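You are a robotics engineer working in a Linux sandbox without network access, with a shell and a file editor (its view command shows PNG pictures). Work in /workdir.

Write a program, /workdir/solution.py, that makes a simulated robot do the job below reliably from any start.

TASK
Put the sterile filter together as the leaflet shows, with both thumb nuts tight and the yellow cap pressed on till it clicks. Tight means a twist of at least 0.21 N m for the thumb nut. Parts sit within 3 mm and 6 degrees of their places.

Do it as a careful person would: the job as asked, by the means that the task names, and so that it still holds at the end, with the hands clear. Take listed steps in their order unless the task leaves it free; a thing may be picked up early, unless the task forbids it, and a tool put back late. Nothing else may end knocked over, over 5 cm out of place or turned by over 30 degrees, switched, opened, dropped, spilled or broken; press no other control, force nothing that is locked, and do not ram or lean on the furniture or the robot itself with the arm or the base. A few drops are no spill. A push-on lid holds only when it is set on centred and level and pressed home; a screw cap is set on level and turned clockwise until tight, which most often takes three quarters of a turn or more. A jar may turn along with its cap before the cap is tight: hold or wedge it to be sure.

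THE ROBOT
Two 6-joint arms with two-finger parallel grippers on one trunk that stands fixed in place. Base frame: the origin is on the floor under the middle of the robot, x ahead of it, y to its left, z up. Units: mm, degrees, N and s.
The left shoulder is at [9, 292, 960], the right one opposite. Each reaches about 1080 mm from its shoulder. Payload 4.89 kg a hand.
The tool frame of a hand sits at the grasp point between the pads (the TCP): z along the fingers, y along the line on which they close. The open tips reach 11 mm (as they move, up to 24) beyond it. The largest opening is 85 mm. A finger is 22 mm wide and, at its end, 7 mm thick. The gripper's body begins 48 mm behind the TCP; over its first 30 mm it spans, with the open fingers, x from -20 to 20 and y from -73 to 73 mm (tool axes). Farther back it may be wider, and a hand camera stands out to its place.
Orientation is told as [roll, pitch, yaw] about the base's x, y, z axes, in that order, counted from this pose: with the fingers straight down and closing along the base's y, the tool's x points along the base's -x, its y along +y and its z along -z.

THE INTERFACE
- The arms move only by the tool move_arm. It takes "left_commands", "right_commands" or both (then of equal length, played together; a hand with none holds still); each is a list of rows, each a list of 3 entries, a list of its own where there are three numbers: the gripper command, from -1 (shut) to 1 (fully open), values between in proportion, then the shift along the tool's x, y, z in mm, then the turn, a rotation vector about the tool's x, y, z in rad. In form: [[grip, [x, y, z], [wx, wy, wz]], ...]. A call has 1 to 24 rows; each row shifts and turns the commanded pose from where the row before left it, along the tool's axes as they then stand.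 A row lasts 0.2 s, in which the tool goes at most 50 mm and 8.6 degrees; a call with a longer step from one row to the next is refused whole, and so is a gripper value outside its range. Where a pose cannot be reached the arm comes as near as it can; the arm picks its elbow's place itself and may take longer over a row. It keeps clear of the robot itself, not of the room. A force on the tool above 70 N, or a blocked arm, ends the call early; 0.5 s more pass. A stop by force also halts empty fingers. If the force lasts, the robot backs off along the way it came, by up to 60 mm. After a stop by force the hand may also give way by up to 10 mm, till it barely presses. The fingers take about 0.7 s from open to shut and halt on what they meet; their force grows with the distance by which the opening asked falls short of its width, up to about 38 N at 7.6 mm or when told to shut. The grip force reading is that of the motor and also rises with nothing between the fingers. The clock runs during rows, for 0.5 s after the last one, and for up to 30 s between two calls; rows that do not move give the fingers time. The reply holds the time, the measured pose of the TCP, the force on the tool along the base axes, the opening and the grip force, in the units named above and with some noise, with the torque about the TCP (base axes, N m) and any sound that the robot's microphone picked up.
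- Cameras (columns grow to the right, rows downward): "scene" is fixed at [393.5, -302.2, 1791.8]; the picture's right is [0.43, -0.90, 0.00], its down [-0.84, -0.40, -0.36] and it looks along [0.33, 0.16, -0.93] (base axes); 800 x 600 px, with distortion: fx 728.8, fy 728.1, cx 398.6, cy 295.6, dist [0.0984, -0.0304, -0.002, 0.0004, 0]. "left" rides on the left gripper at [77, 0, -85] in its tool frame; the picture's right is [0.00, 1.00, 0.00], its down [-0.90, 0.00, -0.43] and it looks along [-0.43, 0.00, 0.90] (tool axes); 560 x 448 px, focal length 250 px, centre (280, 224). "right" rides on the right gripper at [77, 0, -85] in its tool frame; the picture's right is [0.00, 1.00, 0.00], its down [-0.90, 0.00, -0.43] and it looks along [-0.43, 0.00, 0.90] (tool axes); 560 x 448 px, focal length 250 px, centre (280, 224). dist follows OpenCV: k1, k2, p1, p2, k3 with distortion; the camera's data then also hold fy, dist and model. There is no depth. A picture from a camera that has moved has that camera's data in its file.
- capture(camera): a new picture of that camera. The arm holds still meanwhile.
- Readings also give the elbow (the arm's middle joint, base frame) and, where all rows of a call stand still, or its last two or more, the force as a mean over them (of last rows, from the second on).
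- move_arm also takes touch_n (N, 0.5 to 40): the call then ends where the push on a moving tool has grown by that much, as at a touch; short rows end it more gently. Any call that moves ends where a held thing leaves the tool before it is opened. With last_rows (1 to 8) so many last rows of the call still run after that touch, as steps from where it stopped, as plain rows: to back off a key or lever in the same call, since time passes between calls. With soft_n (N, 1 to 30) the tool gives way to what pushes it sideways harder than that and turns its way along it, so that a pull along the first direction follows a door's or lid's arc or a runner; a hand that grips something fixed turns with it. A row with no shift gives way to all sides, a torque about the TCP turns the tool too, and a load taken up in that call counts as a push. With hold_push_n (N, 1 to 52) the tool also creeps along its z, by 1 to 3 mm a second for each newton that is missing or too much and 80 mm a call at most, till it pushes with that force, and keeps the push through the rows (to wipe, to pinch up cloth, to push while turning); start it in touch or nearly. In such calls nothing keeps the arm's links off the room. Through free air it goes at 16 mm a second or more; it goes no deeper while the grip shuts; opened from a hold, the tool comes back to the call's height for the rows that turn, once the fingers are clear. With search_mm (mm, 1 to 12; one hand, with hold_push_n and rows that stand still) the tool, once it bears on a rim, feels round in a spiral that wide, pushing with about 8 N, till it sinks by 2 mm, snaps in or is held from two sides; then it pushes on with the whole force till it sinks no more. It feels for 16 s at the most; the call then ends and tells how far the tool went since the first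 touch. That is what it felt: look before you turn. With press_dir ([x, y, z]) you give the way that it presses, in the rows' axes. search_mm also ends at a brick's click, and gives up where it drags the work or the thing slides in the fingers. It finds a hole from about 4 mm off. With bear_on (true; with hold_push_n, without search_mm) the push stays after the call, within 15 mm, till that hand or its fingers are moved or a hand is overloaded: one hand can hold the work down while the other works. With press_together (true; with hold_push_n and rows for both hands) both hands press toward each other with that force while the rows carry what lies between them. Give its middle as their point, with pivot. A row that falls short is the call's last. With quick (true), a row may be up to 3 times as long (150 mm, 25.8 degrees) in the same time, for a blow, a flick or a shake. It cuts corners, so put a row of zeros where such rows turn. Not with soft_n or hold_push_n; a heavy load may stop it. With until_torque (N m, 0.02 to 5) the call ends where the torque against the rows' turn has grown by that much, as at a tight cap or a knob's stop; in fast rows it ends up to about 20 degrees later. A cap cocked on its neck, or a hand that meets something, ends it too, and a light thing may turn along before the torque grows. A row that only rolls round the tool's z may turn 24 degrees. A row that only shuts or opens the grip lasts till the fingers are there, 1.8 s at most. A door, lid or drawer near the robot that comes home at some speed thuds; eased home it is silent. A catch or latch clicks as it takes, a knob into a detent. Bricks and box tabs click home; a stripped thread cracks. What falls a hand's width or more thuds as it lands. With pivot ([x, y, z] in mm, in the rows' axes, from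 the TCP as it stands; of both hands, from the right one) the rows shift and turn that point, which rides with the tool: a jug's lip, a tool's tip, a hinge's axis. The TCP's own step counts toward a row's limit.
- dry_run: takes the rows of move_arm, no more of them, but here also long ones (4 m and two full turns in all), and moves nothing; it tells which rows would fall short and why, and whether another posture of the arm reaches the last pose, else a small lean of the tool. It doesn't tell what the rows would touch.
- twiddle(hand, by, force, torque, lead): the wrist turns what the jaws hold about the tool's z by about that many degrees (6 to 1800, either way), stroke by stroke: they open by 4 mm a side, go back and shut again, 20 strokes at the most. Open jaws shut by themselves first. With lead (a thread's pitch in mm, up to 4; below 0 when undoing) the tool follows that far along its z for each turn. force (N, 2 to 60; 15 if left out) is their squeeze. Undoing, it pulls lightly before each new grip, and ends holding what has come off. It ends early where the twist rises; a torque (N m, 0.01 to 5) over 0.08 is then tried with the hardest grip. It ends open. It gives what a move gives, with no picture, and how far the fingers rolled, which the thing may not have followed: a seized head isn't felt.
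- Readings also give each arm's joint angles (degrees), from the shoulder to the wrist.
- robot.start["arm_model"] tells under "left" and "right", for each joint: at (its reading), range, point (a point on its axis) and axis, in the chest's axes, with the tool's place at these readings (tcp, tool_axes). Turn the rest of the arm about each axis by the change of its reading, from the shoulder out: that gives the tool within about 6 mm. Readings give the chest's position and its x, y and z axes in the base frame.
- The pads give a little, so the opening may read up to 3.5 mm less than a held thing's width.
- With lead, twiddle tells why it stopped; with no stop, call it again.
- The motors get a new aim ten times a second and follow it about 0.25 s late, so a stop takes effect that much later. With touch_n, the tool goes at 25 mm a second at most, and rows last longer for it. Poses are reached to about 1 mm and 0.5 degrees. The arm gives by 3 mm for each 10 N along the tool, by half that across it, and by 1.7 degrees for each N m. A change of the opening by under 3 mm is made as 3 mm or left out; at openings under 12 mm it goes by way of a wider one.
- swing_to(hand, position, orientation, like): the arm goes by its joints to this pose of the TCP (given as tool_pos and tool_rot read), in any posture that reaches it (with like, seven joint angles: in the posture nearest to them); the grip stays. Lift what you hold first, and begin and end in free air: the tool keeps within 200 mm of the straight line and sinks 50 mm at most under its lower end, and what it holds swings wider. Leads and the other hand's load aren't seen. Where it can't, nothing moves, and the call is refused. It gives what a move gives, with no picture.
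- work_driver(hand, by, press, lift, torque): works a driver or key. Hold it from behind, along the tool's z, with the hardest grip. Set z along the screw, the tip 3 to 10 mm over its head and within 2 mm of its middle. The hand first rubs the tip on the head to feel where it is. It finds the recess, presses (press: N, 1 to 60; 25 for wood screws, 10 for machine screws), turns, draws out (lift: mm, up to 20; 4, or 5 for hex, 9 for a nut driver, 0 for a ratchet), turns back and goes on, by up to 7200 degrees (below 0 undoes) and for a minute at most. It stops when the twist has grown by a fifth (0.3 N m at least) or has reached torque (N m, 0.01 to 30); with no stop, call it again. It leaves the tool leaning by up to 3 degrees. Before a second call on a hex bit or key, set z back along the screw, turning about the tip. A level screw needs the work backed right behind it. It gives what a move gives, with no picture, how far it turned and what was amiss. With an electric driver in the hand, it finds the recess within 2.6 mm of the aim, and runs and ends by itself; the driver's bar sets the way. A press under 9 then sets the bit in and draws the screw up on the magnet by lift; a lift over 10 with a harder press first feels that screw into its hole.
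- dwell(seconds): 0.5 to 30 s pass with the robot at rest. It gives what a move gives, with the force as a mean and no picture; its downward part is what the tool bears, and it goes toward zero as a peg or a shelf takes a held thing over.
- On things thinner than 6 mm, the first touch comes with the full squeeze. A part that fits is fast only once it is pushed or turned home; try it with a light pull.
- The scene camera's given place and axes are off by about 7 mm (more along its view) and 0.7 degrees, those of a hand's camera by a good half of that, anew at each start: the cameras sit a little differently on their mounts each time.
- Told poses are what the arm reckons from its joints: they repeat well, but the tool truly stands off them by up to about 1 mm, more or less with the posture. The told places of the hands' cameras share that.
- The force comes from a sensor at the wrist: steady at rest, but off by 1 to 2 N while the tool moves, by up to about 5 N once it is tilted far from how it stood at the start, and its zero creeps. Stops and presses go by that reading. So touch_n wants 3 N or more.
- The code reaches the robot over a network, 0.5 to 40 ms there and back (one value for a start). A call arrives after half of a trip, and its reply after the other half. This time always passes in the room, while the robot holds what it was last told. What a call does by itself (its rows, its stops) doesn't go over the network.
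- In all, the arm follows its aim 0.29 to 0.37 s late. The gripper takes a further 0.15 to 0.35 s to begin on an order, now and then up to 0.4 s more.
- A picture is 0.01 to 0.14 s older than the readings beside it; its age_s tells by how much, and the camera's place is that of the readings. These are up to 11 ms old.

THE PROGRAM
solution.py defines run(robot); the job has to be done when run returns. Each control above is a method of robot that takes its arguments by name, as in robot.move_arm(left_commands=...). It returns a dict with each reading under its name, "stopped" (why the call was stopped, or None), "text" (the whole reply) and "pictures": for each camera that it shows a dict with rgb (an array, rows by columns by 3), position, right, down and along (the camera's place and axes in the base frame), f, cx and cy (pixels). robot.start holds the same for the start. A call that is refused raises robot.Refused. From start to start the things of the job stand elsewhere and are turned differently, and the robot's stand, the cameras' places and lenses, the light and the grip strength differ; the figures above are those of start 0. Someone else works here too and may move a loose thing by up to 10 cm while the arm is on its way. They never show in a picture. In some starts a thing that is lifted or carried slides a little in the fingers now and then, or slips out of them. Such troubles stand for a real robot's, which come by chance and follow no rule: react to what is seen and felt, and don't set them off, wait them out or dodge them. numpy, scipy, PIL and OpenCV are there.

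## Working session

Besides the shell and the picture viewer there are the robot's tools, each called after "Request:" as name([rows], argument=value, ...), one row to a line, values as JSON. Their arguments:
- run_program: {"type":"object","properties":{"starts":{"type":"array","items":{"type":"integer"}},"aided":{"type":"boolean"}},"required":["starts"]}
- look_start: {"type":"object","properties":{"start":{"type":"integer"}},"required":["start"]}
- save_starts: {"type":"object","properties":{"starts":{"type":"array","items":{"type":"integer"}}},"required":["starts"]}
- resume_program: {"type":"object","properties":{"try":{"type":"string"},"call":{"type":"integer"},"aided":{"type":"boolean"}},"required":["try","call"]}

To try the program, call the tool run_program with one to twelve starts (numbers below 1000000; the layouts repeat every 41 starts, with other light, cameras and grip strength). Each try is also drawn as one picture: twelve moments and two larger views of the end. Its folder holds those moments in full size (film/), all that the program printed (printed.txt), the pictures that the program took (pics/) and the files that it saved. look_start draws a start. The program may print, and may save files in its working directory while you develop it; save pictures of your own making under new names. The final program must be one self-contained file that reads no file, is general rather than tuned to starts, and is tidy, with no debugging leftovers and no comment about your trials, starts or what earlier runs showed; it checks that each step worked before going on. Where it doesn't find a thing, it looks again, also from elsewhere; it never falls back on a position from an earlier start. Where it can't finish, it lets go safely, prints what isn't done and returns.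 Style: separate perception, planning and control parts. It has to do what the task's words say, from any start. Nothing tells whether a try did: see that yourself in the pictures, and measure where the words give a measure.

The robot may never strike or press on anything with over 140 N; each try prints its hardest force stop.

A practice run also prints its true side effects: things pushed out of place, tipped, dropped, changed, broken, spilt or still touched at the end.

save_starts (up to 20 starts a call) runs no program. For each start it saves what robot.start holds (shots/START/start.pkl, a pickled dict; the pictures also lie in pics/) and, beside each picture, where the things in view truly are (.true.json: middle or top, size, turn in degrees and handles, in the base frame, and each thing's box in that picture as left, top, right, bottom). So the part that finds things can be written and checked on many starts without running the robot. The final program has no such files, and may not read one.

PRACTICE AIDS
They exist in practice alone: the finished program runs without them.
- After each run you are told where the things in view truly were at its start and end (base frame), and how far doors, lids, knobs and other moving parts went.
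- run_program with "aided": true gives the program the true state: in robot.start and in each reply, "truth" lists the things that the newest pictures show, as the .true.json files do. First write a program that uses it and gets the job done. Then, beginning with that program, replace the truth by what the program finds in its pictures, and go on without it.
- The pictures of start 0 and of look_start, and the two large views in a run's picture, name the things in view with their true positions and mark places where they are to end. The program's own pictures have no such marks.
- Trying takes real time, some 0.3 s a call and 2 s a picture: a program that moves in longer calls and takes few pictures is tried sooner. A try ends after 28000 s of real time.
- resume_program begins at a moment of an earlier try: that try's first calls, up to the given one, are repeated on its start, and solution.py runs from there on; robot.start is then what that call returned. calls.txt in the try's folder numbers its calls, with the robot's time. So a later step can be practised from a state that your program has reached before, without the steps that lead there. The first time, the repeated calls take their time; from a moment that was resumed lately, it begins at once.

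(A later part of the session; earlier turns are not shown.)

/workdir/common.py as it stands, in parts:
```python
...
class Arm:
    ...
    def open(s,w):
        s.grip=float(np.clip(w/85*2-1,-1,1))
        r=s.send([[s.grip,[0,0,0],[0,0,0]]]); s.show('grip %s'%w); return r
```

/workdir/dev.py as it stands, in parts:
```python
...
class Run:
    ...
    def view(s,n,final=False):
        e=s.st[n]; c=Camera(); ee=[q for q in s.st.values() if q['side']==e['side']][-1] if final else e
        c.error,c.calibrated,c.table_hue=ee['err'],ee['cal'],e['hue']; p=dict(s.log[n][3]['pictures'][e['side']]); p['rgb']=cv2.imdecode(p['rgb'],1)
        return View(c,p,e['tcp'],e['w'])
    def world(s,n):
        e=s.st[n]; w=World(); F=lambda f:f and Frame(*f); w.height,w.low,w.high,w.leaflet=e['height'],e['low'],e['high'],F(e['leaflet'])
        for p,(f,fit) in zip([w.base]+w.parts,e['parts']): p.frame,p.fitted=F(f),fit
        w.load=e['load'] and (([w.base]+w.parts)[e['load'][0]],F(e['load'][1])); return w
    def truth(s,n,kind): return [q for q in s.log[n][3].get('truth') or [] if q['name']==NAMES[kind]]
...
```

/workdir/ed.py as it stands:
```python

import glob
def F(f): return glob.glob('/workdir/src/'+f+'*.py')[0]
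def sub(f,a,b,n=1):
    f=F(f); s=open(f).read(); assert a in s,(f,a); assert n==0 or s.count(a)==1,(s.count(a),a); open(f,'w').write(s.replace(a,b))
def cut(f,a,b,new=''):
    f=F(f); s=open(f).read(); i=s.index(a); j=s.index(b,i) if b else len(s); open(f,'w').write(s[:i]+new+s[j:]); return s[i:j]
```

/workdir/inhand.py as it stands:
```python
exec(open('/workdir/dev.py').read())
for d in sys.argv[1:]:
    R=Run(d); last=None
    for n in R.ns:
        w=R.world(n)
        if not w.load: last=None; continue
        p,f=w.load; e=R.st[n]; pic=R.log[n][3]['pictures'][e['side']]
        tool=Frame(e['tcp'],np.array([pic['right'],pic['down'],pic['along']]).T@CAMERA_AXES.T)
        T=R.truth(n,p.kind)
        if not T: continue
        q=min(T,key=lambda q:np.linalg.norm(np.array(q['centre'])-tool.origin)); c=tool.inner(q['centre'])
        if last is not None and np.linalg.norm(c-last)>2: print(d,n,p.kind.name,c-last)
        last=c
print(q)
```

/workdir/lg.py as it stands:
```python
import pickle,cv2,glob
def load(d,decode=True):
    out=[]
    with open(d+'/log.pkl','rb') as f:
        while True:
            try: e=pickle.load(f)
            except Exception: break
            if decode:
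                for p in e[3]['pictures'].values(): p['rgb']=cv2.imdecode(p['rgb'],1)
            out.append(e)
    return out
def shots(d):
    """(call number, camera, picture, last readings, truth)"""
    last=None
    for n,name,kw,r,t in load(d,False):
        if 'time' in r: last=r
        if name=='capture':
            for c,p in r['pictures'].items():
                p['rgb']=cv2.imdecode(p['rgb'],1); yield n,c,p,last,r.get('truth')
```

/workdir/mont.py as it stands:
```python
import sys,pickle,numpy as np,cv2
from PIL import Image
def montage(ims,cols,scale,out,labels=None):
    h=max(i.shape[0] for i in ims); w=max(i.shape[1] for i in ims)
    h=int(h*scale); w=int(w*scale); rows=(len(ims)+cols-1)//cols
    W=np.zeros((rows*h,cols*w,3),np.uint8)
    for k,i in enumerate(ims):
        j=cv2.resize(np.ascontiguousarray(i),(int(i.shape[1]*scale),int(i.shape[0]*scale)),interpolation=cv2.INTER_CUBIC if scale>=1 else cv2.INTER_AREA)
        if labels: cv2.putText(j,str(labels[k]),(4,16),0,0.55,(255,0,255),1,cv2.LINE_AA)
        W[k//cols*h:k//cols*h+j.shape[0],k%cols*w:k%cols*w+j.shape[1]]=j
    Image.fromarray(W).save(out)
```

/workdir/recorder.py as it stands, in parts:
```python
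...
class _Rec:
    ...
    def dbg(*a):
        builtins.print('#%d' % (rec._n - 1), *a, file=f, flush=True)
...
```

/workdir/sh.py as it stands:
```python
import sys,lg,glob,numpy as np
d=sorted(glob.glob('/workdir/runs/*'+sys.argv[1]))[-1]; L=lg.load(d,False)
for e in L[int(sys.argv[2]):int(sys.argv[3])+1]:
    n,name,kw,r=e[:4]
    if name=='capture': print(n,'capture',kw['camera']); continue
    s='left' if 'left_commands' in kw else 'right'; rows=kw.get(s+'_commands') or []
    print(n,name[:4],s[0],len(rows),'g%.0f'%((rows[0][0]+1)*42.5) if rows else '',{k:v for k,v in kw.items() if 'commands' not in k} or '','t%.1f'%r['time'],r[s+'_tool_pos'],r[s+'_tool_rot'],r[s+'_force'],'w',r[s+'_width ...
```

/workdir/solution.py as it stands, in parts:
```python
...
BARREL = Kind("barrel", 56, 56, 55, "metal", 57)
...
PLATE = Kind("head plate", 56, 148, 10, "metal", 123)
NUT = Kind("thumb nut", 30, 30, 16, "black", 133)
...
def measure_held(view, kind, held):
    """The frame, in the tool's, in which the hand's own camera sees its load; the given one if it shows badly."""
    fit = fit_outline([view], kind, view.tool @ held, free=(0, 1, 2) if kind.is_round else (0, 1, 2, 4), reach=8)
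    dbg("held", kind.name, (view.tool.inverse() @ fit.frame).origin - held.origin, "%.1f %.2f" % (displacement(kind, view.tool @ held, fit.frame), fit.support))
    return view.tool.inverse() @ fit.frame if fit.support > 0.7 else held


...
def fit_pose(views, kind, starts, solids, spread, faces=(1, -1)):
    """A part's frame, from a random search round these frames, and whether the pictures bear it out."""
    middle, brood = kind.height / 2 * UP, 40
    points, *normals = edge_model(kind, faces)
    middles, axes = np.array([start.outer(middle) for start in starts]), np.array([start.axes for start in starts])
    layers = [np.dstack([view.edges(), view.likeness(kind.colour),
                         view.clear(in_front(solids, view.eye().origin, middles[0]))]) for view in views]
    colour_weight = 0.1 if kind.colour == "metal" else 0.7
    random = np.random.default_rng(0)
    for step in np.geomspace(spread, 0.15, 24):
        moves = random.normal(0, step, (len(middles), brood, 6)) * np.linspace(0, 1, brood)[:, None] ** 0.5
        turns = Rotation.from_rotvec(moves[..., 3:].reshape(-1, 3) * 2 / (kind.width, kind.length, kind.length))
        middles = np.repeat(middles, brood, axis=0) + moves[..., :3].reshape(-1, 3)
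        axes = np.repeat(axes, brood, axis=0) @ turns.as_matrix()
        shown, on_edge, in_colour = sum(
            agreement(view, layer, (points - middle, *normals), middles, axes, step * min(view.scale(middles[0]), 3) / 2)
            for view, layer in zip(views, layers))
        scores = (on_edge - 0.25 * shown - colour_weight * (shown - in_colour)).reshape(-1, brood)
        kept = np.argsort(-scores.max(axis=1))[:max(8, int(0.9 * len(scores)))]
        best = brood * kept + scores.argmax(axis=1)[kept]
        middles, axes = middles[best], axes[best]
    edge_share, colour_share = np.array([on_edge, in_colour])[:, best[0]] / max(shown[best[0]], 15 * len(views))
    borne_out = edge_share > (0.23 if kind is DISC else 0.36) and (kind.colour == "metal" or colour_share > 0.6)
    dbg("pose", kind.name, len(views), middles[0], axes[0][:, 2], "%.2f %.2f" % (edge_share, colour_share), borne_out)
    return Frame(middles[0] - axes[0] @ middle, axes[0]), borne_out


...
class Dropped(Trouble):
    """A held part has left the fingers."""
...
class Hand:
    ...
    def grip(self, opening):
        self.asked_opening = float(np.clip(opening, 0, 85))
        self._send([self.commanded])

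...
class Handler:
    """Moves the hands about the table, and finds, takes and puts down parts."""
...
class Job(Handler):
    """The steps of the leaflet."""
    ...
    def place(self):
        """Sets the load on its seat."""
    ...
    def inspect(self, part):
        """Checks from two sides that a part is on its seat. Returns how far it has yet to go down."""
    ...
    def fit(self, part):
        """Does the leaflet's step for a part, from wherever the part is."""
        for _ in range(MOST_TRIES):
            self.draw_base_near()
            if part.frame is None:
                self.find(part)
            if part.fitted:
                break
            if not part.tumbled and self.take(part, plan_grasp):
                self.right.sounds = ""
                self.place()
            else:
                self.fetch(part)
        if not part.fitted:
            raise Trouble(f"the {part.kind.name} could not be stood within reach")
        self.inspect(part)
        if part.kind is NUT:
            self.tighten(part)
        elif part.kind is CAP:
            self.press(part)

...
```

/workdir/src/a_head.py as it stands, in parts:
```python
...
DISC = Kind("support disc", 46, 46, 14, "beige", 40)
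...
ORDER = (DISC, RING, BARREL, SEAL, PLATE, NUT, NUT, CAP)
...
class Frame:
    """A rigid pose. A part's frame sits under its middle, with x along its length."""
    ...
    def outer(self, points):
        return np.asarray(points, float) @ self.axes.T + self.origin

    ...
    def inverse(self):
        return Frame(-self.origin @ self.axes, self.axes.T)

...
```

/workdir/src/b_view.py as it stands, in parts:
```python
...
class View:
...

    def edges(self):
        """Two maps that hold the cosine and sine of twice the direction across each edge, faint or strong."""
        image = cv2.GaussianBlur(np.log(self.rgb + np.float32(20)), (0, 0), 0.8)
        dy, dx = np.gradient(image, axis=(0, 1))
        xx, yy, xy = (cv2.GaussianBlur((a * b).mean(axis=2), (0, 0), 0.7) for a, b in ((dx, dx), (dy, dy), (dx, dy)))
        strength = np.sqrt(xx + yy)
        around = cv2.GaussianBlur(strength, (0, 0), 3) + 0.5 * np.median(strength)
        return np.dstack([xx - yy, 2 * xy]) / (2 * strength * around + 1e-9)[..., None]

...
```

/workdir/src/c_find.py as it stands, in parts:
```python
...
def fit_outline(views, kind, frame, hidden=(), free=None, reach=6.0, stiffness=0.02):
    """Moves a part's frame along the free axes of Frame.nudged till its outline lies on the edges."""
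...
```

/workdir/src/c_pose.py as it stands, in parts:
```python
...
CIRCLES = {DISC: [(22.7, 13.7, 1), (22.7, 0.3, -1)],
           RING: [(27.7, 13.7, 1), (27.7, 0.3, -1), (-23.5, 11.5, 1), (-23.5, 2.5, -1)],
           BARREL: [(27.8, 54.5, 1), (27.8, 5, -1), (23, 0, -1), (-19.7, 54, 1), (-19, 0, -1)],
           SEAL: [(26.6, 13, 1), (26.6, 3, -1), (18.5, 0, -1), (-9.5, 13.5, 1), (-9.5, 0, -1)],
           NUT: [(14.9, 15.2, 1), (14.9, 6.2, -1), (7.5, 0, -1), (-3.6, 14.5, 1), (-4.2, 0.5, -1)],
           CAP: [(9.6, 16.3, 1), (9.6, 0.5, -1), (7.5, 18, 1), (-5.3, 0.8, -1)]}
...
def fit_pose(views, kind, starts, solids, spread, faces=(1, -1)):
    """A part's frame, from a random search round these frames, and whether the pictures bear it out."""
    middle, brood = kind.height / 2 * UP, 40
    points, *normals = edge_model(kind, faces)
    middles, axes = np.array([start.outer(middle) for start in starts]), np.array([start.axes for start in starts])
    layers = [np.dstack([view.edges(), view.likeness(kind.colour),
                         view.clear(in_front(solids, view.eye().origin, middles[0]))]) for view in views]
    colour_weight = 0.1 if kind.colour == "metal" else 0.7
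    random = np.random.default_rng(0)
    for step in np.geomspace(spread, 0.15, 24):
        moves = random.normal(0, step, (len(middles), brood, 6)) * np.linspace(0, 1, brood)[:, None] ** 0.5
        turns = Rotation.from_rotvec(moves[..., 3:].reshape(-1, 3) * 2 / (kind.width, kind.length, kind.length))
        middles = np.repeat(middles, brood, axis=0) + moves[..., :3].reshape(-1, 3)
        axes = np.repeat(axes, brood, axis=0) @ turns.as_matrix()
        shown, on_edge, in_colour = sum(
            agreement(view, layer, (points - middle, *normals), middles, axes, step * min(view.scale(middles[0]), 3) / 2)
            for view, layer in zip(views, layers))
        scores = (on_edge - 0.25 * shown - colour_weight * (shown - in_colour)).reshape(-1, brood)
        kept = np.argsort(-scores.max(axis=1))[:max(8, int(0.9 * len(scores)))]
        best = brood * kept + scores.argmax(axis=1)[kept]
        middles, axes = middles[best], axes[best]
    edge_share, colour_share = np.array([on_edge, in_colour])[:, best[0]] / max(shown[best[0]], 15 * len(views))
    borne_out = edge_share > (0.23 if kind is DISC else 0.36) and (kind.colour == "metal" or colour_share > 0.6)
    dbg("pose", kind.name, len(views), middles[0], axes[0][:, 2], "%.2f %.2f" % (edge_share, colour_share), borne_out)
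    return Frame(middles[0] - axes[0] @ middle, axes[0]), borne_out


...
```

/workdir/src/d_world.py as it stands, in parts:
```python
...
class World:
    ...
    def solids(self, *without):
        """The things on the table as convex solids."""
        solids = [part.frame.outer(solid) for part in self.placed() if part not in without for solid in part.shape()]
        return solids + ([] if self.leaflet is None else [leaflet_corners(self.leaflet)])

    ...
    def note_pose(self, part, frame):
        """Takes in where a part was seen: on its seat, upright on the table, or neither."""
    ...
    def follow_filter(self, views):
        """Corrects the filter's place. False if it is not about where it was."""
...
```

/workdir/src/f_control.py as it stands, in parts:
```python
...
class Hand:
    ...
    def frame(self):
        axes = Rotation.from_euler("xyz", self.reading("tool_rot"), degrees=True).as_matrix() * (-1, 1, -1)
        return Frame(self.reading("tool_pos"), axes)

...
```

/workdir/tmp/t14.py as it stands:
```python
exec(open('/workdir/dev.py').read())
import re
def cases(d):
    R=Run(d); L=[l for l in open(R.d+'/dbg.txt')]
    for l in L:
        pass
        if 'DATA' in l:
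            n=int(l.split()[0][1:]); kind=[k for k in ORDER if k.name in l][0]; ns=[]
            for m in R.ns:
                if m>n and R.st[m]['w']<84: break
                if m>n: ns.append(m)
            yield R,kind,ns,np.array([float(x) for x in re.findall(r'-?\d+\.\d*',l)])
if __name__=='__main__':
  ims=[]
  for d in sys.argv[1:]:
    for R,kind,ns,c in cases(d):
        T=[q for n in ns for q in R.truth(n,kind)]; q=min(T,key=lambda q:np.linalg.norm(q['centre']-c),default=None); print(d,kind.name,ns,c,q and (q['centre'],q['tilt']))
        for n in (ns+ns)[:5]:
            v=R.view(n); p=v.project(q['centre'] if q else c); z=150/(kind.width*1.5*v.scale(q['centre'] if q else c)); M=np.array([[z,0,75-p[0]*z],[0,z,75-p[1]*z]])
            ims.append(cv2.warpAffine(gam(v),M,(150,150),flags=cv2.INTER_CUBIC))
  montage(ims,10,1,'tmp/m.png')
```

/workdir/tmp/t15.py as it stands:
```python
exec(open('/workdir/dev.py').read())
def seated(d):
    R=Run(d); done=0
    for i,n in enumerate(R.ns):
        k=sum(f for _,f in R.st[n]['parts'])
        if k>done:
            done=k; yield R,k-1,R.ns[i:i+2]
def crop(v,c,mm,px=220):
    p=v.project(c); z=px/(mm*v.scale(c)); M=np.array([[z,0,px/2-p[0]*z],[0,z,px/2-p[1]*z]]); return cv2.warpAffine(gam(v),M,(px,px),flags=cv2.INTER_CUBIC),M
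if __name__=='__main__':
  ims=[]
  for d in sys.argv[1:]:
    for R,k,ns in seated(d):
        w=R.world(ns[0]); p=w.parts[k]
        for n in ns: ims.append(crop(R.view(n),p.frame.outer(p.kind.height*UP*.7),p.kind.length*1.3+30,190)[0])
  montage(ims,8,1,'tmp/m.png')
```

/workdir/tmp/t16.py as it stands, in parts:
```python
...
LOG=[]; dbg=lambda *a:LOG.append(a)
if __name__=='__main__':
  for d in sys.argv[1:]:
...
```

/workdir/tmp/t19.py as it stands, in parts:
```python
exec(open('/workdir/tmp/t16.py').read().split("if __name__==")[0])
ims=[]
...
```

```bash
cd /workdir; cat > summ.py <<'E'
import sys,glob,re,numpy as np
nums=lambda s:[float(x) for x in re.findall(r'-?\d+\.?\d*(?:e[-+]\d+)?',s)]
for d in sorted(glob.glob('/workdir/runs/%s*'%sys.argv[1])):
    L=[l.split(' ',1)[1].strip() for l in open(d+'/dbg.txt') if l.startswith('#') and ' ' in l]
    g=lambda k:[l for l in L if l.startswith(k)]
    N=np.array([nums(l)[:4] for l in g('noted') if 'True False' in l] or [[0]*4])
    print(d.split('/')[-1],'seat',[nums(l)[2] for l in g('seat')],'felt',[nums(l)[2] for l in g('felt')],'| tw',[('T' if 'asked' in l else '')+'%d'%nums(l)[0] for l in g('twiddle')],'| press',[(nums(l)[2],nums(l)[7],l.split(']')[-1]) for l in g('press')])
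    print('    noted xy %.1f z %.1f..%.1f cock %.1f'%(np.hypot(N[:,0],N[:,1]).max(),N[:,2].min(),N[N[:,2]<4.6,2].max(),N[:,3].max()),'edge min %.2f'%min([nums(l)[-2] for l in g('pose') if 'True' in l] or [0]),'moved %.1f s%.2f'%(max([nums(l)[0] for l in g('moved')] or [0]),min([nums(l)[1] for l in g('moved')] or [0])),'filter s%.2f d%.2f'%(min([nums(l)[3] for l in g('filter')] or [0]),max([max(nums(l)[5:]) for l in g('filter')] or [0])),'held s%.2f'%min([nums(l)[-1] for l in g('held')] or [0]),'takes',len(g('take')),'grips',len(g('gripped')))
E
python3 summ.py 020; sed -n '/#22[0-9]/,$p' runs/020_start9/dbg.txt | cut -c1-170 | grep -v "pose\|filter"
```

```text
020_start1 seat [0.2, 0.2, 0.7, -0.8, -0.3, 0.3, 0.1, -0.5] felt [] | tw ['900', '900', 'T387', '900', '900', 'T377', 'T0'] | press [(-2.05, 5.3, ' snap')]
    noted xy 1.0 z -1.1..2.3 cock 1.6 edge min 0.56 moved 1.2 s0.93 filter s0.97 d0.18 held s0.30 takes 12 grips 12
020_start10 seat [0.5, 0.1, -0.1, -0.9, -0.2, 0.0, -0.3, -1.7] felt [] | tw ['900', '900', 'T378', '900', '900', 'T368', 'T20'] | press [(-1.29, 3.6, ' snap')]
    noted xy 1.2 z -1.6..2.4 cock 1.5 edge min 0.48 moved 0.8 s1.00 filter s0.96 d0.18 held s0.34 takes 11 grips 11
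020_start8 seat [0.1, 0.2, 0.0, -1.3, -0.6, -0.0, 0.1, -0.4] felt [] | tw ['900', '900', 'T375', '900', '900', 'T366', 'T0'] | press [(-0.61, 5.3, ' snap')]
    noted xy 1.8 z -1.3..1.6 cock 1.2 edge min 0.60 moved 0.9 s1.00 filter s1.00 d0.18 held s0.30 takes 13 grips 11
020_start9 seat [0.8, 0.2, -0.1, -1.1, -0.3, 0.1, 0.2, -0.6] felt [] | tw ['900', '900', 'T385', '900', '900', 'T375', 'T7'] | press [(-2.38, 6.3, ' snap')]
    noted xy 1.8 z -1.7..3.8 cock 3.2 edge min 0.53 moved 1.0 s1.00 filter s0.99 d0.17 held s0.22 takes 12 grips 12
#223 noted thumb nut [ 0.15  0.28 -1.01] 0.8 131.2 True False
#227 take thumb nut right [1003.62 -532.74  767.83  -10.    -12.  ] 48 [1007.19 -533.37] [1006.23 -533.06]
#229 gripped right [1002.66 -532.43  767.83  -10.    -12.  ] 0 29.9 38.0 [ 2.56  0.12 27.89]
#237 take thumb nut right [ 944.42 -478.6   768.21    0.      0.  ] 48 [ 944.42 -478.6 ] [ 944.95 -478.76]
#239 gripped right [ 944.95 -478.76  768.21    0.      0.  ] 0.0 28.7 38.4 [ 0.1   0.39 27.51]
#240 held thumb nut [ 2.76 -0.23 -3.31] 4.3 0.92
#241 way [[944, -479, 787, 0, 0], [886, -493, 787, 0, 0], [804, -407, 807, 0, 0], [816, -193, 807, -29, 0], [874, -179, 787, -29, 0], [874, -179, 928, -29, 0], [895, -251
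#246 held thumb nut [-1.96  0.24  1.9 ] 2.7 1.00
#246 Trying again: the thumb nut has slid in the fingers
#262 take thumb nut right [ 944.8  -478.63  768.21    0.      0.  ] 48 [ 944.8  -478.63] [ 945.17 -478.83]
#264 gripped right [ 945.17 -478.83  768.21    0.      0.  ] 0.0 28.7 38.1 [-0.27  0.37 28.41]
#265 held thumb nut [ 1.67 -0.02 -1.67] 2.4 1.00
#266 way [[945, -479, 787, 0, 0], [886, -493, 787, 0, 0], [805, -407, 807, 0, 0], [816, -192, 807, -29, 0], [874, -179, 787, -29, 0], [874, -179, 928, -29, 0], [895, -251
#271 held thumb nut [-0.41 -0.    0.38] 0.6 1.00
#274 held thumb nut [-0.45  0.07  0.52] 0.7 0.88
#274 moved? 0.2 1.00 0.57
#279 seat thumb nut [ 0.1  -0.06  0.2   0.28  0.1 ] [0.3 0.  1. ]
#285 noted thumb nut [0.06 0.1  7.69] 1.3 139.5 True False
#291 twiddle None 900.0 [ 0.01  0.14 -4.11  0.1  -0.9 ]
#292 twiddle None 900.0 [ 0.01  0.14 -6.11  0.1  -1.5 ]
#294 twiddle the twist at the wrist rose to the torque asked for 375.0 [-0.29  0.34 -7.81 33.5  -0.3 ]
#299 noted thumb nut [ 0.27  0.27 -0.91] 0.9 131.2 True False
#303 noted thumb nut [-0.08  0.23 -1.04] 0.4 131.6 True False
#307 twiddle the twist at the wrist rose to the torque asked for 7.0 [  0.22  -0.45  -0.41 -15.4    0.  ]
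#312 noted thumb nut [ 0.06  0.2  -1.11] 0.8 131.2 True False
#316 take cap right [ 812.24 -460.47  768.87    0.      0.  ] 38 [ 812.24 -460.47] [ 811.91 -460.5 ]
#319 gripped right [ 811.91 -460.5   768.87    0.      0.  ] 0.0 19.7 28.7 [ 0.14  0.45 28.31]
#320 held cap [ 1.19  0.06 -1.18] 1.7 1.00
#321 way [[812, -460, 787, 0, 0], [811, -411, 787, 41, 0], [811, -312, 787, 41, 0], [811, -312, 933, 41, 0], [897, -311, 933, 41, 0]]
#324 held cap [ 0.72 -0.15 -0.89] 1.2 1.00
#327 held cap [-0.41  0.    0.93] 1.0 0.89
#327 moved? 0.8 1.00 0.44
#333 seat cap [ 0.19  0.22 -0.6  -0.18  0.  ] [0.  0.  1.6]
#339 noted cap [ 0.25 -0.25  1.31] 0.3 140.0 True False
#346 press [ 0.07  0.2  -2.38  0.    0.1 ] [-4.2 -0.2  6.3] snap
#354 noted cap [-0.03  0.11  0.06] 0.4 138.7 True False
```

```bash
cd /workdir; python3 inhand.py 016_start60 016_start22 020_start1 020_start10 020_start8 020_start9 2>&1 | cut -c1-200 | head -20; cat > tmp/t22.py <<'E'
exec(open('/workdir/dev.py').read())
for d in sys.argv[1:]:
    R=Run(d); out=[]; prev=None
    for n in R.ns:
        w=R.world(n)
        if not w.load: prev=None; continue
        p,held=w.load; v=R.view(n); k=p.kind; st=prev or held
        start=Frame(st.origin,np.diag([-1.,1,-1]))
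        f=fit_outline([v],k,v.tool@start,free=(1,2) if k.is_round else (0,1,2,4),reach=8); now=v.tool.inverse()@f.frame
        out.append(('' if prev else '| '+k.name[-4:]+' ')+'%.1f(%.2f)'%((now.origin-st.origin)[2],f.support)); prev=prev or now
    print(d,' '.join(out))
E
python3 tmp/t22.py 016_start60 016_start22 020_start1 020_start10 020_start8 020_start9 015_start60 015_start22;  grep "noted support" runs/020*/dbg.txt
```

```text
016_start60 144 head plate [-0.14  0.92 17.6 ]
{'name': 'inlet cap', 'centre': [897.0, -310.0, 912.0], 'size': [20.0, 20.0, 18.0], 'yaw': -124.0, 'tilt': 0, 'foot_top_z': [903.0, 921.0]}
016_start60 | disc 0.8(0.97) 0.0(1.00) 0.0(0.89) | ring -0.0(1.00) -0.0(0.97) 0.2(0.94) | rrel -0.0(0.72) 0.1(0.64) -0.0(0.17) | seal 0.5(0.74) -0.1(0.71) 0.6(0.62) | late 0.5(0.99) 17.4(1.00) | late 0.3(1.00) 0.1(1.00) 0.6(0.88) |  nut -0.3(0.82) 0.1(1.00) 0.1(1.00) |  nut -0.9(0.69) -0.1(1.00) -0.0(0.96) | cap 0.1(1.00) 0.0(1.00) 0.4(1.00)
016_start22 | disc 0.7(1.00) 0.2(1.00) 0.5(0.88) | ring 0.4(0.94) -0.0(1.00) 0.1(1.00) | rrel 0.2(0.75) 0.1(0.88) 0.0(0.32) | seal 0.6(0.94) 0.3(0.94) 0.4(0.74) | late 0.8(1.00) 0.2(1.00) 0.9(0.56) |  nut -0.4(0.96) -0.1(1.00) -0.1(1.00) |  nut 0.3(0.97) -0.0(1.00) 0.0(1.00) | cap -0.4(1.00) 0.1(1.00) 0.3(0.92)
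020_start1 | disc 0.1(1.00) 0.0(1.00) 0.2(0.94) | ring 0.3(0.94) 0.0(0.89) 0.1(0.89) | rrel -0.1(0.83) 0.7(0.84) 0.5(0.29) | seal -0.6(0.74) -0.1(0.71) 0.2(0.66) | late 0.5(0.97) -0.1(0.81) 0.3(0.66) |  nut 0.0(0.96) 0.1(0.93) 0.1(1.00) |  nut -0.4(0.89) 0.0(1.00) 0.1(0.97) | cap -0.2(1.00) -0.1(1.00) -0.1(1.00)
020_start10 | disc 0.5(1.00) 0.1(1.00) 0.2(0.92) | ring 0.6(0.89) 0.1(0.86) 0.1(0.85) | rrel 0.5(0.89) -0.0(0.91) -0.2(0.33) | seal 0.3(0.79) 0.0(0.74) 0.2(0.68) | late 1.0(0.99) 0.1(0.99) 0.1(0.92) |  nut -0.1(0.93) 0.0(1.00) 0.1(1.00) |  nut -0.1(0.90) -0.1(1.00) -0.2(1.00) | cap -0.9(1.00) 0.1(1.00) 0.4(0.93)
020_start8 | disc 0.7(1.00) 0.1(1.00) 0.1(1.00) | ring 0.3(1.00) -0.0(0.86) -0.0(0.78) | rrel -0.1(0.99) -0.0(0.79) -0.3(0.25) | seal -0.3(0.82) 0.1(0.85) 0.3(0.68) | late 0.9(1.00) -0.1(1.00) 0.1(0.88) |  nut -0.0(1.00) 0.0(1.00) -0.0(1.00) |  nut -0.3(0.90) 0.1(1.00) 0.1(1.00) | cap 0.3(1.00) 0.0(0.96) 0.8(0.61)
020_start9 | disc 1.2(0.97) 0.3(0.97) 0.2(0.77) | ring 0.1(0.94) 0.1(0.77) 0.0(0.66) | rrel -0.3(0.79) 0.1(0.91) -0.2(0.22) | seal -0.5(1.00) -0.0(1.00) 0.6(0.74) | late 0.5(1.00) 0.0(1.00) 0.2(0.88) |  nut -0.3(0.92) 0.1(1.00) 0.1(1.00) |  nut -0.5(0.88) 0.0(1.00) |  nut 0.2(0.85) 0.1(1.00) 0.2(0.85) | cap 0.3(1.00) 0.0(1.00) 0.5(0.82)
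015_start60 | disc 0.4(0.97) 0.2(1.00) 0.1(0.97) | ring 0.3(1.00) 0.2(0.86) 0.3(0.92) | rrel 0.0(0.78) -2.2(0.05) | rrel 0.1(0.76) 0.7(0.87) 0.7(0.30) | seal 0.2(1.00) 0.1(1.00) 0.7(0.92) | late 0.7(0.99) 11.9(0.56) | late 0.7(0.97) 0.1(1.00) 0.2(0.70) |  nut -0.2(0.82) 0.0(1.00) 0.1(0.96)
015_start22 | disc 0.6(1.00) 0.2(1.00) 0.4(0.88) | ring -0.4(0.97) -0.0(1.00) 0.1(1.00) | rrel 0.5(0.79) 0.0(0.92) -0.1(0.37)
runs/020_start1/dbg.txt:#60 noted support disc [ 0.87 -0.39  2.31] 0.2 42.2 True False
runs/020_start10/dbg.txt:#70 noted support disc [-0.25  1.15  2.43] 1.5 40.9 True False
runs/020_start8/dbg.txt:#87 noted support disc [1.68 0.64 1.58] 1.2 40.4 True False
runs/020_start9/dbg.txt:#69 noted support disc [-0.24  1.77  3.79] 3.2 40.7 True False
```

```bash
cd /workdir; python3 sh.py 016_start60 139 146; grep -n "barrel\|DROP\|plate" runs/015_start60/dbg.txt | cut -c1-150; python3 inhand.py 015_start60 015_start22 015_start13 014_start60 014_start22 014_start13
```

```text
139 move r 4 g74  t241.9 [627.2, -260.3, 761.1] [-0.2, 0.3, 76.4] [1.4, -0.9, 1.0] w 74.8 0.0  
140 move r 4 g74  t243.3 [626.1, -260.3, 761.0] [-0.2, 0.3, 76.4] [1.8, -0.8, 0.8] w 74.8 0.0  
141 move r 1 g47  t244.7 [626.0, -260.3, 761.2] [0.0, -0.2, 76.4] [1.1, -1.1, 0.4] w 56.0 35.3  
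142 capture right
143 move r 4 g47  t246.2 [627.0, -260.7, 778.8] [0.3, -0.1, 76.4] [1.0, -0.7, 0.7] w 46.8 0.0 row 4 (right hand): the held thing left the tool; the commanded  
144 capture right
145 move r 1 g85  t247.7 [627.0, -260.6, 778.7] [0.3, -0.1, 76.4] [0.9, -0.3, 0.4] w 85.2 0.1  
146 move r 13 g85  t250.9 [696.0, -386.8, 1044.9] [0.1, -8.2, 0.2] [0.9, 0.4, 0.3] w 85.2 0.0  
5:#37 [('base', [764.2, -181.4]), ('support disc', [726.8, -320.8]), ('membrane ring', [678.3, 0.4]), ('barrel', [773.9, 6.6]), ('seal', [763.3, -435.
24:#88 take barrel right [773.93   6.57 787.08   0.     0.  ] 74 [773.93   6.57] [773.98   6.54]
26:#91 load barrel [-0.6   0.38  0.62] [-57.3  -0.    0. ] 0.79 0.80
28:#93 DROPPED stopped in row 9 (right hand): the held thing left the tool; the commanded pose is now the measured one
29:#102 take barrel right [679.45 -38.79 787.08   0.     0.  ] 74 [679.45 -38.79] [679.75 -38.25]
31:#105 load barrel [-0.33  0.24  0.41] [-57.3  -0.    0. ] 0.76 0.79
33:#109 load barrel [-0.2   0.33  0.98] [-57.3   0.   -0. ] 0.88 0.79
34:#112 load barrel [-0.09  0.17  0.89] [-57.3   0.   -0. ] 0.32 0.79
35:#114 seat barrel [-0.09 -0.1   0.4   0.08  0.  ] True [ 0.9 -0.9 -1.4]
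47:#149 take head plate right [ 627.01 -260.7   760.58   76.45    0.  ] 74 [ 627.01 -260.7 ] [ 626.72 -260.49]
49:#152 load head plate [-0.34  0.24  0.68] [-57.3   -0.04  -0.22] 0.99 0.79
51:#154 DROPPED stopped in row 6 (right hand): the held thing left the tool; the commanded pose is now the measured one
52:#161 take head plate right [ 646.41 -205.74  760.58  -85.11    0.  ] 74 [ 646.41 -205.74] [ 647.06 -204.78]
54:#164 load head plate [0.25 0.29 0.69] [-57.3    0.02  -0.25] 0.97 0.79
56:#167 load head plate [0.21 0.25 0.83] [-57.3   -0.05  -0.19] 1.00 0.79
57:#170 load head plate [0.32 0.32 0.9 ] [-57.3    0.06  -0.29] 0.69 0.79
58:#177 seat head plate [ 0.52  0.04 -0.4   0.1  -0.3 ] True [ 1.  -0.2 -1.8]
015_start60 94 barrel [-32.63  -4.56  18.15]
015_start60 155 head plate [ 8.61  1.84 18.23]
014_start60 48 support disc [ 0.3  -0.03  3.91]
{'name': 'porous support disc', 'centre': [778.0, -206.0, 802.0], 'size': [46.0, 46.0, 14.0], 'yaw': 104.0, 'tilt': 1, 'foot_top_z': [795.0, 809.0]}
```

```bash
cd /workdir; cat > tmp/t18.py <<'E'
exec(open('/workdir/tmp/t16.py').read().split("if __name__==")[0])
import re
def insp(d):
    R=Run(d)
    for l in open(R.d+'/dbg.txt'):
        if ' noted ' in l:
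            n=int(l.split()[0][1:]); i=R.ns.index(n); ns=R.ns[i-1:i+1]; w=R.world(n); vs=[R.view(m) for m in ns]; w.follow_filter(vs); kind=[k for k in ORDER if k.name in l][0]
            p=min([p for p in w.parts if p.kind is kind and p.fitted],key=lambda p:sum(np.linalg.norm(p.frame.origin-v.tool.outer([38,0,0])) for v in vs),default=None)
            if p is None: continue
            q=min([q for m in ns for q in R.truth(m,kind)],key=lambda q:np.linalg.norm(q['centre']-p.frame.origin)); yield w,p,vs,q['foot_top_z'][0]-740-kind.seat
if __name__=='__main__':
  C=[c for d in sys.argv[1:] for c in insp(d)]; CIRCLES[DISC][1]=(23.3,2.5,-1)
  for faces in ((1,),(1,-1)):
    out={}
    for w,p,vs,tz in C:
        f0=p.frame; f,ok=fit_pose(vs,p.kind,[p.frame]*8,w.solids(p),3,faces); w.note_pose(p,f); p.frame=f0; p.fitted=True; t=LOG[-1][2]
        out.setdefault(p.kind.name,[]).append([np.hypot(*t[:2]),t[2]-tz,float(LOG[-1][3].split()[0]),*map(float,LOG[-2][-2].split())])
    for k,o in out.items(): o=np.array(o); print(faces,k,'xy %.1f z %.1f..%.1f cock %.1f edge %.2f col %.2f'%(o[:,0].max(),o[:,1].min(),o[:,1].max(),o[:,2].max(),o[:,3].min(),o[:,4].min()))
E
python3 tmp/t18.py 020_start1 020_start10 020_start8 020_start9
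```

```text
(1,) support disc xy 1.8 z 1.6..3.8 cock 3.2 edge 0.48 col 0.98
(1,) membrane ring xy 1.1 z -1.3..-0.4 cock 0.7 edge 0.67 col 1.00
(1,) barrel xy 0.7 z -1.7..0.4 cock 1.7 edge 0.65 col 1.00
(1,) seal xy 0.9 z -0.7..0.4 cock 1.3 edge 0.77 col 0.98
(1,) head plate xy 0.5 z -1.4..-0.5 cock 0.8 edge 0.70 col 1.00
(1,) thumb nut xy 0.6 z -1.2..1.5 cock 1.6 edge 0.65 col 1.00
(1,) cap xy 0.9 z 0.1..1.1 cock 0.5 edge 0.56 col 1.00
(1, -1) support disc xy 1.9 z 1.5..5.1 cock 4.9 edge 0.46 col 0.99
(1, -1) membrane ring xy 1.3 z -1.1..-0.1 cock 1.7 edge 0.67 col 1.00
(1, -1) barrel xy 0.7 z -0.9..0.2 cock 1.3 edge 0.64 col 0.95
(1, -1) seal xy 1.0 z -0.6..0.7 cock 0.9 edge 0.77 col 0.98
(1, -1) head plate xy 0.5 z -1.4..-0.5 cock 0.8 edge 0.70 col 1.00
(1, -1) thumb nut xy 0.7 z -1.3..1.5 cock 1.6 edge 0.68 col 0.99
(1, -1) cap xy 0.9 z 0.0..1.0 cock 0.2 edge 0.55 col 1.00
```

```bash
cd /workdir; python3 - <<'E'
from ed import *
cut('b_','    def edges(self):','        dy, dx','''    def edges(self, speckled):
        """Two maps that hold the cosine and sine of twice the direction across each edge, faint or strong.

        For a speckled thing only changes of hue count.
        """
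        image = np.log(self.rgb + np.float32(20))
        image = cv2.GaussianBlur(np.dstack([np.clip(self.warmth, -0.1, 0.3)] * 3) if speckled else image, (0, 0), 0.8)
''')
sub('c_pose','view.edges()','view.edges(kind is DISC)')
E
sed -i 's/; CIRCLES\[DISC\]\[1\]=(23.3,2.5,-1)/; C=[c for c in C if c[1].kind is DISC]/' tmp/t18.py; python3 tmp/t18.py 020_start1 020_start10 020_start8 020_start9; python3 tmp/t16.py 019_start19 | head -3
```

```text
(1,) support disc xy 1.5 z -0.1..2.0 cock 3.5 edge 0.69 col 1.00
(1, -1) support disc xy 2.0 z 2.8..5.1 cock 6.3 edge 0.69 col 0.99
019_start19 support disc 90 [ 722. -310.  763.]
     [-2.  2.  3.] 0.54 0.57 0.97 ('89', [-0.2, -0.0, -1.1])
     [ -6.  62. 111.] 0.46 0.02 0.02 None
```

```bash
cd /workdir; python3 - <<'E'
from ed import *
sub('c_pose','edge_share > (0.23 if kind is DISC else 0.36) and','edge_share > 0.36 and')
sub('c_find','free=(0, 1, 2) if kind.is_round else (0, 1, 2, 4), reach=8','free=(1, 2) if kind.is_round else (0, 1, 2, 4), reach=8')
sub('c_find','if fit.support > 0.7 else held','if fit.support > 0.55 else held')
sub('g_','''                self.place()
''','''                self.place()
                self.inspect(part)
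''')
sub('g_','''        self.inspect(part)
        if part.kind is NUT:''','''        if part.kind is NUT:''')
E
cat > sab2.py <<'E'


_fo = Handler.follow; _done = set(); _rng = []
def _follow(job, hand, way):
    if job.load and len(way) == 4 and way[1][2] > way[0][2] + 25 and (way[1][:2] == way[0][:2]).all() and id(job.load.part) not in _done:
        _done.add(id(job.load.part))
        if not _rng: _rng.append(np.random.default_rng(int(hand.robot.start['pictures']['scene']['rgb'].sum())))
        share = _rng[0].uniform(0.0, 1.0)
        if job.load.part.kind in (PLATE, BARREL) and _rng[0].random() < SKIP: return _fo(job, hand, way)
        _fo(job, hand, way[:2] + [way[1] + share * (way[2] - way[1])]); hand.grip(hand.opening + 8)
        raise Dropped("SABOTAGE %s %.2f" % (job.load.part.kind.name, share))
    _fo(job, hand, way)
Handler.follow = _follow
SKIP = 0.5
_pe = Job.persist
def _persist(job, step):
    try: _pe(job, step)
    except Hopeless as e:
        if not job.world.plate.fitted: raise
        print("HOPELESS", e)
Job.persist = _persist
E
cat src/*.py sab2.py recorder.py > solution.py
```

```text
(no output)
```

Request:
run_program(starts=[3,6,11,12], aided=true)

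```text
start 3: the program ran to its end; ended at 1606 s after 785 calls; force stops 0; side effects: none; picture: runs/021_start3/film.png
truly, at the start (base frame, mm): filter base middle [793.0, -58.0, 813.0], turned 93.0 degrees; porous support disc middle [684.0, 170.0, 747.0], turned -17.0 degrees; membrane ring middle [673.0, 28.0, 747.0], turned -32.0 degrees; filter barrel middle [826.0, 77.0, 767.0], turned -170.0 degrees; stepped seal middle [800.0, -336.0, 747.0], turned -72.0 degrees; head plate middle [684.0, -235.0, 754.0], turned 103.0 degrees; thumb nut middle [971.0, -455.0, 748.0], turned -59.0 degrees; thumb nut middle [702.0, -424.0, 748.0], turned 177.0 degrees; inlet cap middle [852.0, -228.0, 749.0], turned -52.0 degrees; track shoe middle [495.0, 351.0, 768.0], turned -95.0 degrees
truly, at the end (base frame, mm): filter base middle [793.0, -58.0, 813.0], turned 93.0 degrees; membrane ring middle [795.0, -58.0, 795.0], turned 176.0 degrees; filter barrel middle [795.0, -59.0, 824.0], turned 153.0 degrees; head plate middle [795.0, -58.0, 877.0], turned 93.0 degrees; thumb nut middle [774.0, 342.0, 750.0], turned 92.0 degrees; thumb nut middle [798.0, -118.0, 881.0], turned 128.0 degrees; inlet cap middle [795.0, -58.0, 888.0], turned -100.0 degrees; track shoe middle [495.0, 351.0, 768.0], turned -95.0 degrees; track shoe middle [494.0, 429.0, 768.0], turned -86.0 degrees; retaining cap middle [390.0, 345.0, 747.0], turned 90.0 degrees; star nut middle [410.0, 415.0, 748.0], turned 90.0 degrees; star nut middle [338.0, 415.0, 748.0], turned 90.0 degrees; pump leaflet middle [718.0, 560.0, 873.0], turned -90.0 degrees
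#55 Trying again: SABOTAGE support disc 0.40
#124 Trying again: the membrane ring could not be gripped
#167 Trying again: SABOTAGE membrane ring 0.67
#270 Trying again: SABOTAGE seal 0.41
#415 Trying again: SABOTAGE thumb nut 0.60
#561 Trying again: stopped in row 5 (right hand): the arm was blocked; the commanded pose is now the measured one
#578 Trying again: stopped in row 4 (right hand): the arm was blocked; the commanded pose is now the measured one
#604 Trying again: SABOTAGE thumb nut 0.71
#665 HOPELESS the thumb nut is not to be found
#687 Trying again: SABOTAGE cap 0.68
#784 The filter is assembled.

start 6: the program ran to its end; ended at 1651 s after 742 calls; force stops 0; side effects: none; picture: runs/021_start6/film.png
truly, at the start (base frame, mm): filter base middle [808.0, -258.0, 813.0], turned -88.0 degrees; porous support disc middle [689.0, -193.0, 747.0], turned 138.0 degrees; membrane ring middle [670.0, 68.0, 747.0], turned 81.0 degrees; filter barrel middle [909.0, 92.0, 767.0], turned 118.0 degrees; stepped seal middle [706.0, -34.0, 747.0], turned 23.0 degrees; head plate middle [667.0, -515.0, 754.0], turned 164.0 degrees; thumb nut middle [719.0, -398.0, 748.0], turned -169.0 degrees; thumb nut middle [778.0, -409.0, 748.0], turned 48.0 degrees; inlet cap middle [833.0, -474.0, 749.0], turned 116.0 degrees; track shoe middle [495.0, 301.0, 768.0], turned -95.0 degrees
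truly, at the end (base frame, mm): filter base middle [808.0, -258.0, 813.0], turned -88.0 degrees; porous support disc middle [807.0, -259.0, 787.0], turned 4.0 degrees; membrane ring middle [807.0, -259.0, 795.0], turned -23.0 degrees; filter barrel middle [807.0, -259.0, 824.0], turned 80.0 degrees; stepped seal middle [807.0, -258.0, 855.0], turned 147.0 degrees; head plate middle [806.0, -259.0, 877.0], turned -88.0 degrees; thumb nut middle [804.0, -198.0, 881.0], turned 13.0 degrees; thumb nut middle [809.0, -318.0, 881.0], turned 120.0 degrees; inlet cap middle [806.0, -259.0, 888.0], turned -128.0 degrees; track shoe middle [495.0, 301.0, 768.0], turned -95.0 degrees; track shoe middle [494.0, 379.0, 768.0], turned -86.0 degrees; star nut middle [410.0, 365.0, 748.0], turned 90.0 degrees; retaining cap middle [390.0, 295.0, 747.0], turned 90.0 degrees; star nut middle [338.0, 365.0, 748.0], turned 90.0 degrees; pump drive middle [465.0, 510.0, 811.0], turned -90.0 degrees; rotor guard middle [338.0, 505.0, 745.0], turned -93.0 degrees
#51 Trying again: SABOTAGE support disc 0.01
#123 Trying again: SABOTAGE membrane ring 0.59
#246 Trying again: SABOTAGE seal 0.09
#370 Trying again: SABOTAGE head plate 0.03
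#420 Trying again: SABOTAGE thumb nut 0.79
#520 Trying again: SABOTAGE thumb nut 0.24
#625 Trying again: SABOTAGE cap 0.40
#741 The filter is assembled.

start 11: the program ran to its end; ended at 278 s after 157 calls; force stops 0; side effects: none; picture: runs/021_start11/film.png
truly, at the start (base frame, mm): filter base middle [767.0, -183.0, 813.0], turned -84.0 degrees; porous support disc middle [774.0, -12.0, 747.0], turned 20.0 degrees; membrane ring middle [607.0, -64.0, 747.0], turned 65.0 degrees; filter barrel middle [809.0, 89.0, 767.0], turned 63.0 degrees; stepped seal middle [694.0, -398.0, 747.0], turned 172.0 degrees; head plate middle [638.0, -196.0, 754.0], turned -81.0 degrees; thumb nut middle [603.0, -364.0, 748.0], turned 113.0 degrees; thumb nut middle [772.0, -540.0, 748.0], turned 30.0 degrees; inlet cap middle [768.0, -397.0, 749.0], turned -81.0 degrees; track shoe middle [445.0, 301.0, 768.0], turned -95.0 degrees; track shoe middle [444.0, 379.0, 768.0], turned -86.0 degrees
truly, at the end (base frame, mm): filter base middle [767.0, -183.0, 813.0], turned -84.0 degrees; porous support disc middle [766.0, -182.0, 787.0], turned 91.0 degrees; membrane ring middle [734.0, -159.0, 780.0], turned 122.0 degrees; filter barrel middle [809.0, 89.0, 767.0], turned 63.0 degrees; stepped seal middle [694.0, -398.0, 747.0], turned 172.0 degrees; head plate middle [638.0, -196.0, 754.0], turned -81.0 degrees; thumb nut middle [603.0, -364.0, 748.0], turned 113.0 degrees; thumb nut middle [772.0, -540.0, 748.0], turned 30.0 degrees; inlet cap middle [768.0, -397.0, 749.0], turned -81.0 degrees; pump leaflet middle [669.0, 510.0, 873.0], turned -90.0 degrees
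#52 Trying again: SABOTAGE support disc 0.13
#123 Trying again: SABOTAGE membrane ring 0.77
#156 Stopped because the membrane ring lies where no hand can grip it. Not done: membrane ring, barrel, seal, head plate, thumb nut, thumb nut, cap

start 12: the program ran to its end; ended at 1570 s after 768 calls; force stops 0; side effects: fh cap on the floor; picture: runs/021_start12/film.png
truly, at the start (base frame, mm): filter base middle [898.0, -160.0, 813.0], turned -91.0 degrees; porous support disc middle [926.0, 70.0, 747.0], turned -23.0 degrees; membrane ring middle [813.0, 0.0, 747.0], turned 125.0 degrees; filter barrel middle [771.0, 101.0, 767.0], turned 105.0 degrees; stepped seal middle [765.0, -458.0, 747.0], turned -73.0 degrees; head plate middle [787.0, -138.0, 754.0], turned -90.0 degrees; thumb nut middle [978.0, -496.0, 748.0], turned -171.0 degrees; thumb nut middle [882.0, -354.0, 748.0], turned -48.0 degrees; inlet cap middle [783.0, -318.0, 749.0], turned 54.0 degrees; door middle [150.0, -622.0, 999.0], turned to 0.0 degrees (shut 0.0, open 100.0); track shoe middle [596.0, 351.0, 768.0], turned -95.0 degrees; retaining cap middle [490.0, 345.0, 747.0], turned 90.0 degrees
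truly, at the end (base frame, mm): filter base middle [891.0, -184.0, 813.0], turned -93.0 degrees; membrane ring middle [889.0, -184.0, 795.0], turned 102.0 degrees; filter barrel middle [889.0, -184.0, 824.0], turned 62.0 degrees; stepped seal middle [889.0, -184.0, 855.0], turned -3.0 degrees; head plate middle [890.0, -184.0, 877.0], turned -93.0 degrees; thumb nut middle [905.0, -395.0, 748.0], turned -157.0 degrees; thumb nut middle [886.0, -244.0, 881.0], turned -46.0 degrees; inlet cap middle [194.0, -158.0, 9.0], turned 131.0 degrees
truly, parts that move: door turns from 0 (shut) to 100 (open) degrees: 0 at the start, 0 to 0 on the way, 0 at the end
#78 Trying again: SABOTAGE support disc 0.59
#147 Trying again: the support disc has slid in the fingers
#197 Trying again: SABOTAGE membrane ring 0.52
#237 Trying again: stopped in row 4 (right hand): the held thing left the tool; the commanded pose is now the measured one
#361 Trying again: SABOTAGE seal 0.20
#507 Trying again: SABOTAGE thumb nut 0.98
#575 Trying again: there is no room to fit the thumb nut
#591 Trying again: there is no room to fit the thumb nut
#607 Trying again: there is no room to fit the thumb nut
#623 Trying again: there is no room to fit the thumb nut
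#639 Trying again: there is no room to fit the thumb nut
#656 Trying again: there is no room to fit the thumb nut
#672 Trying again: there is no room to fit the thumb nut
#689 Trying again: there is no room to fit the thumb nut
#689 HOPELESS a step has failed again and again
#718 Trying again: SABOTAGE cap 0.57
#767 HOPELESS the cap is not to be found
#767 The filter is assembled.
```

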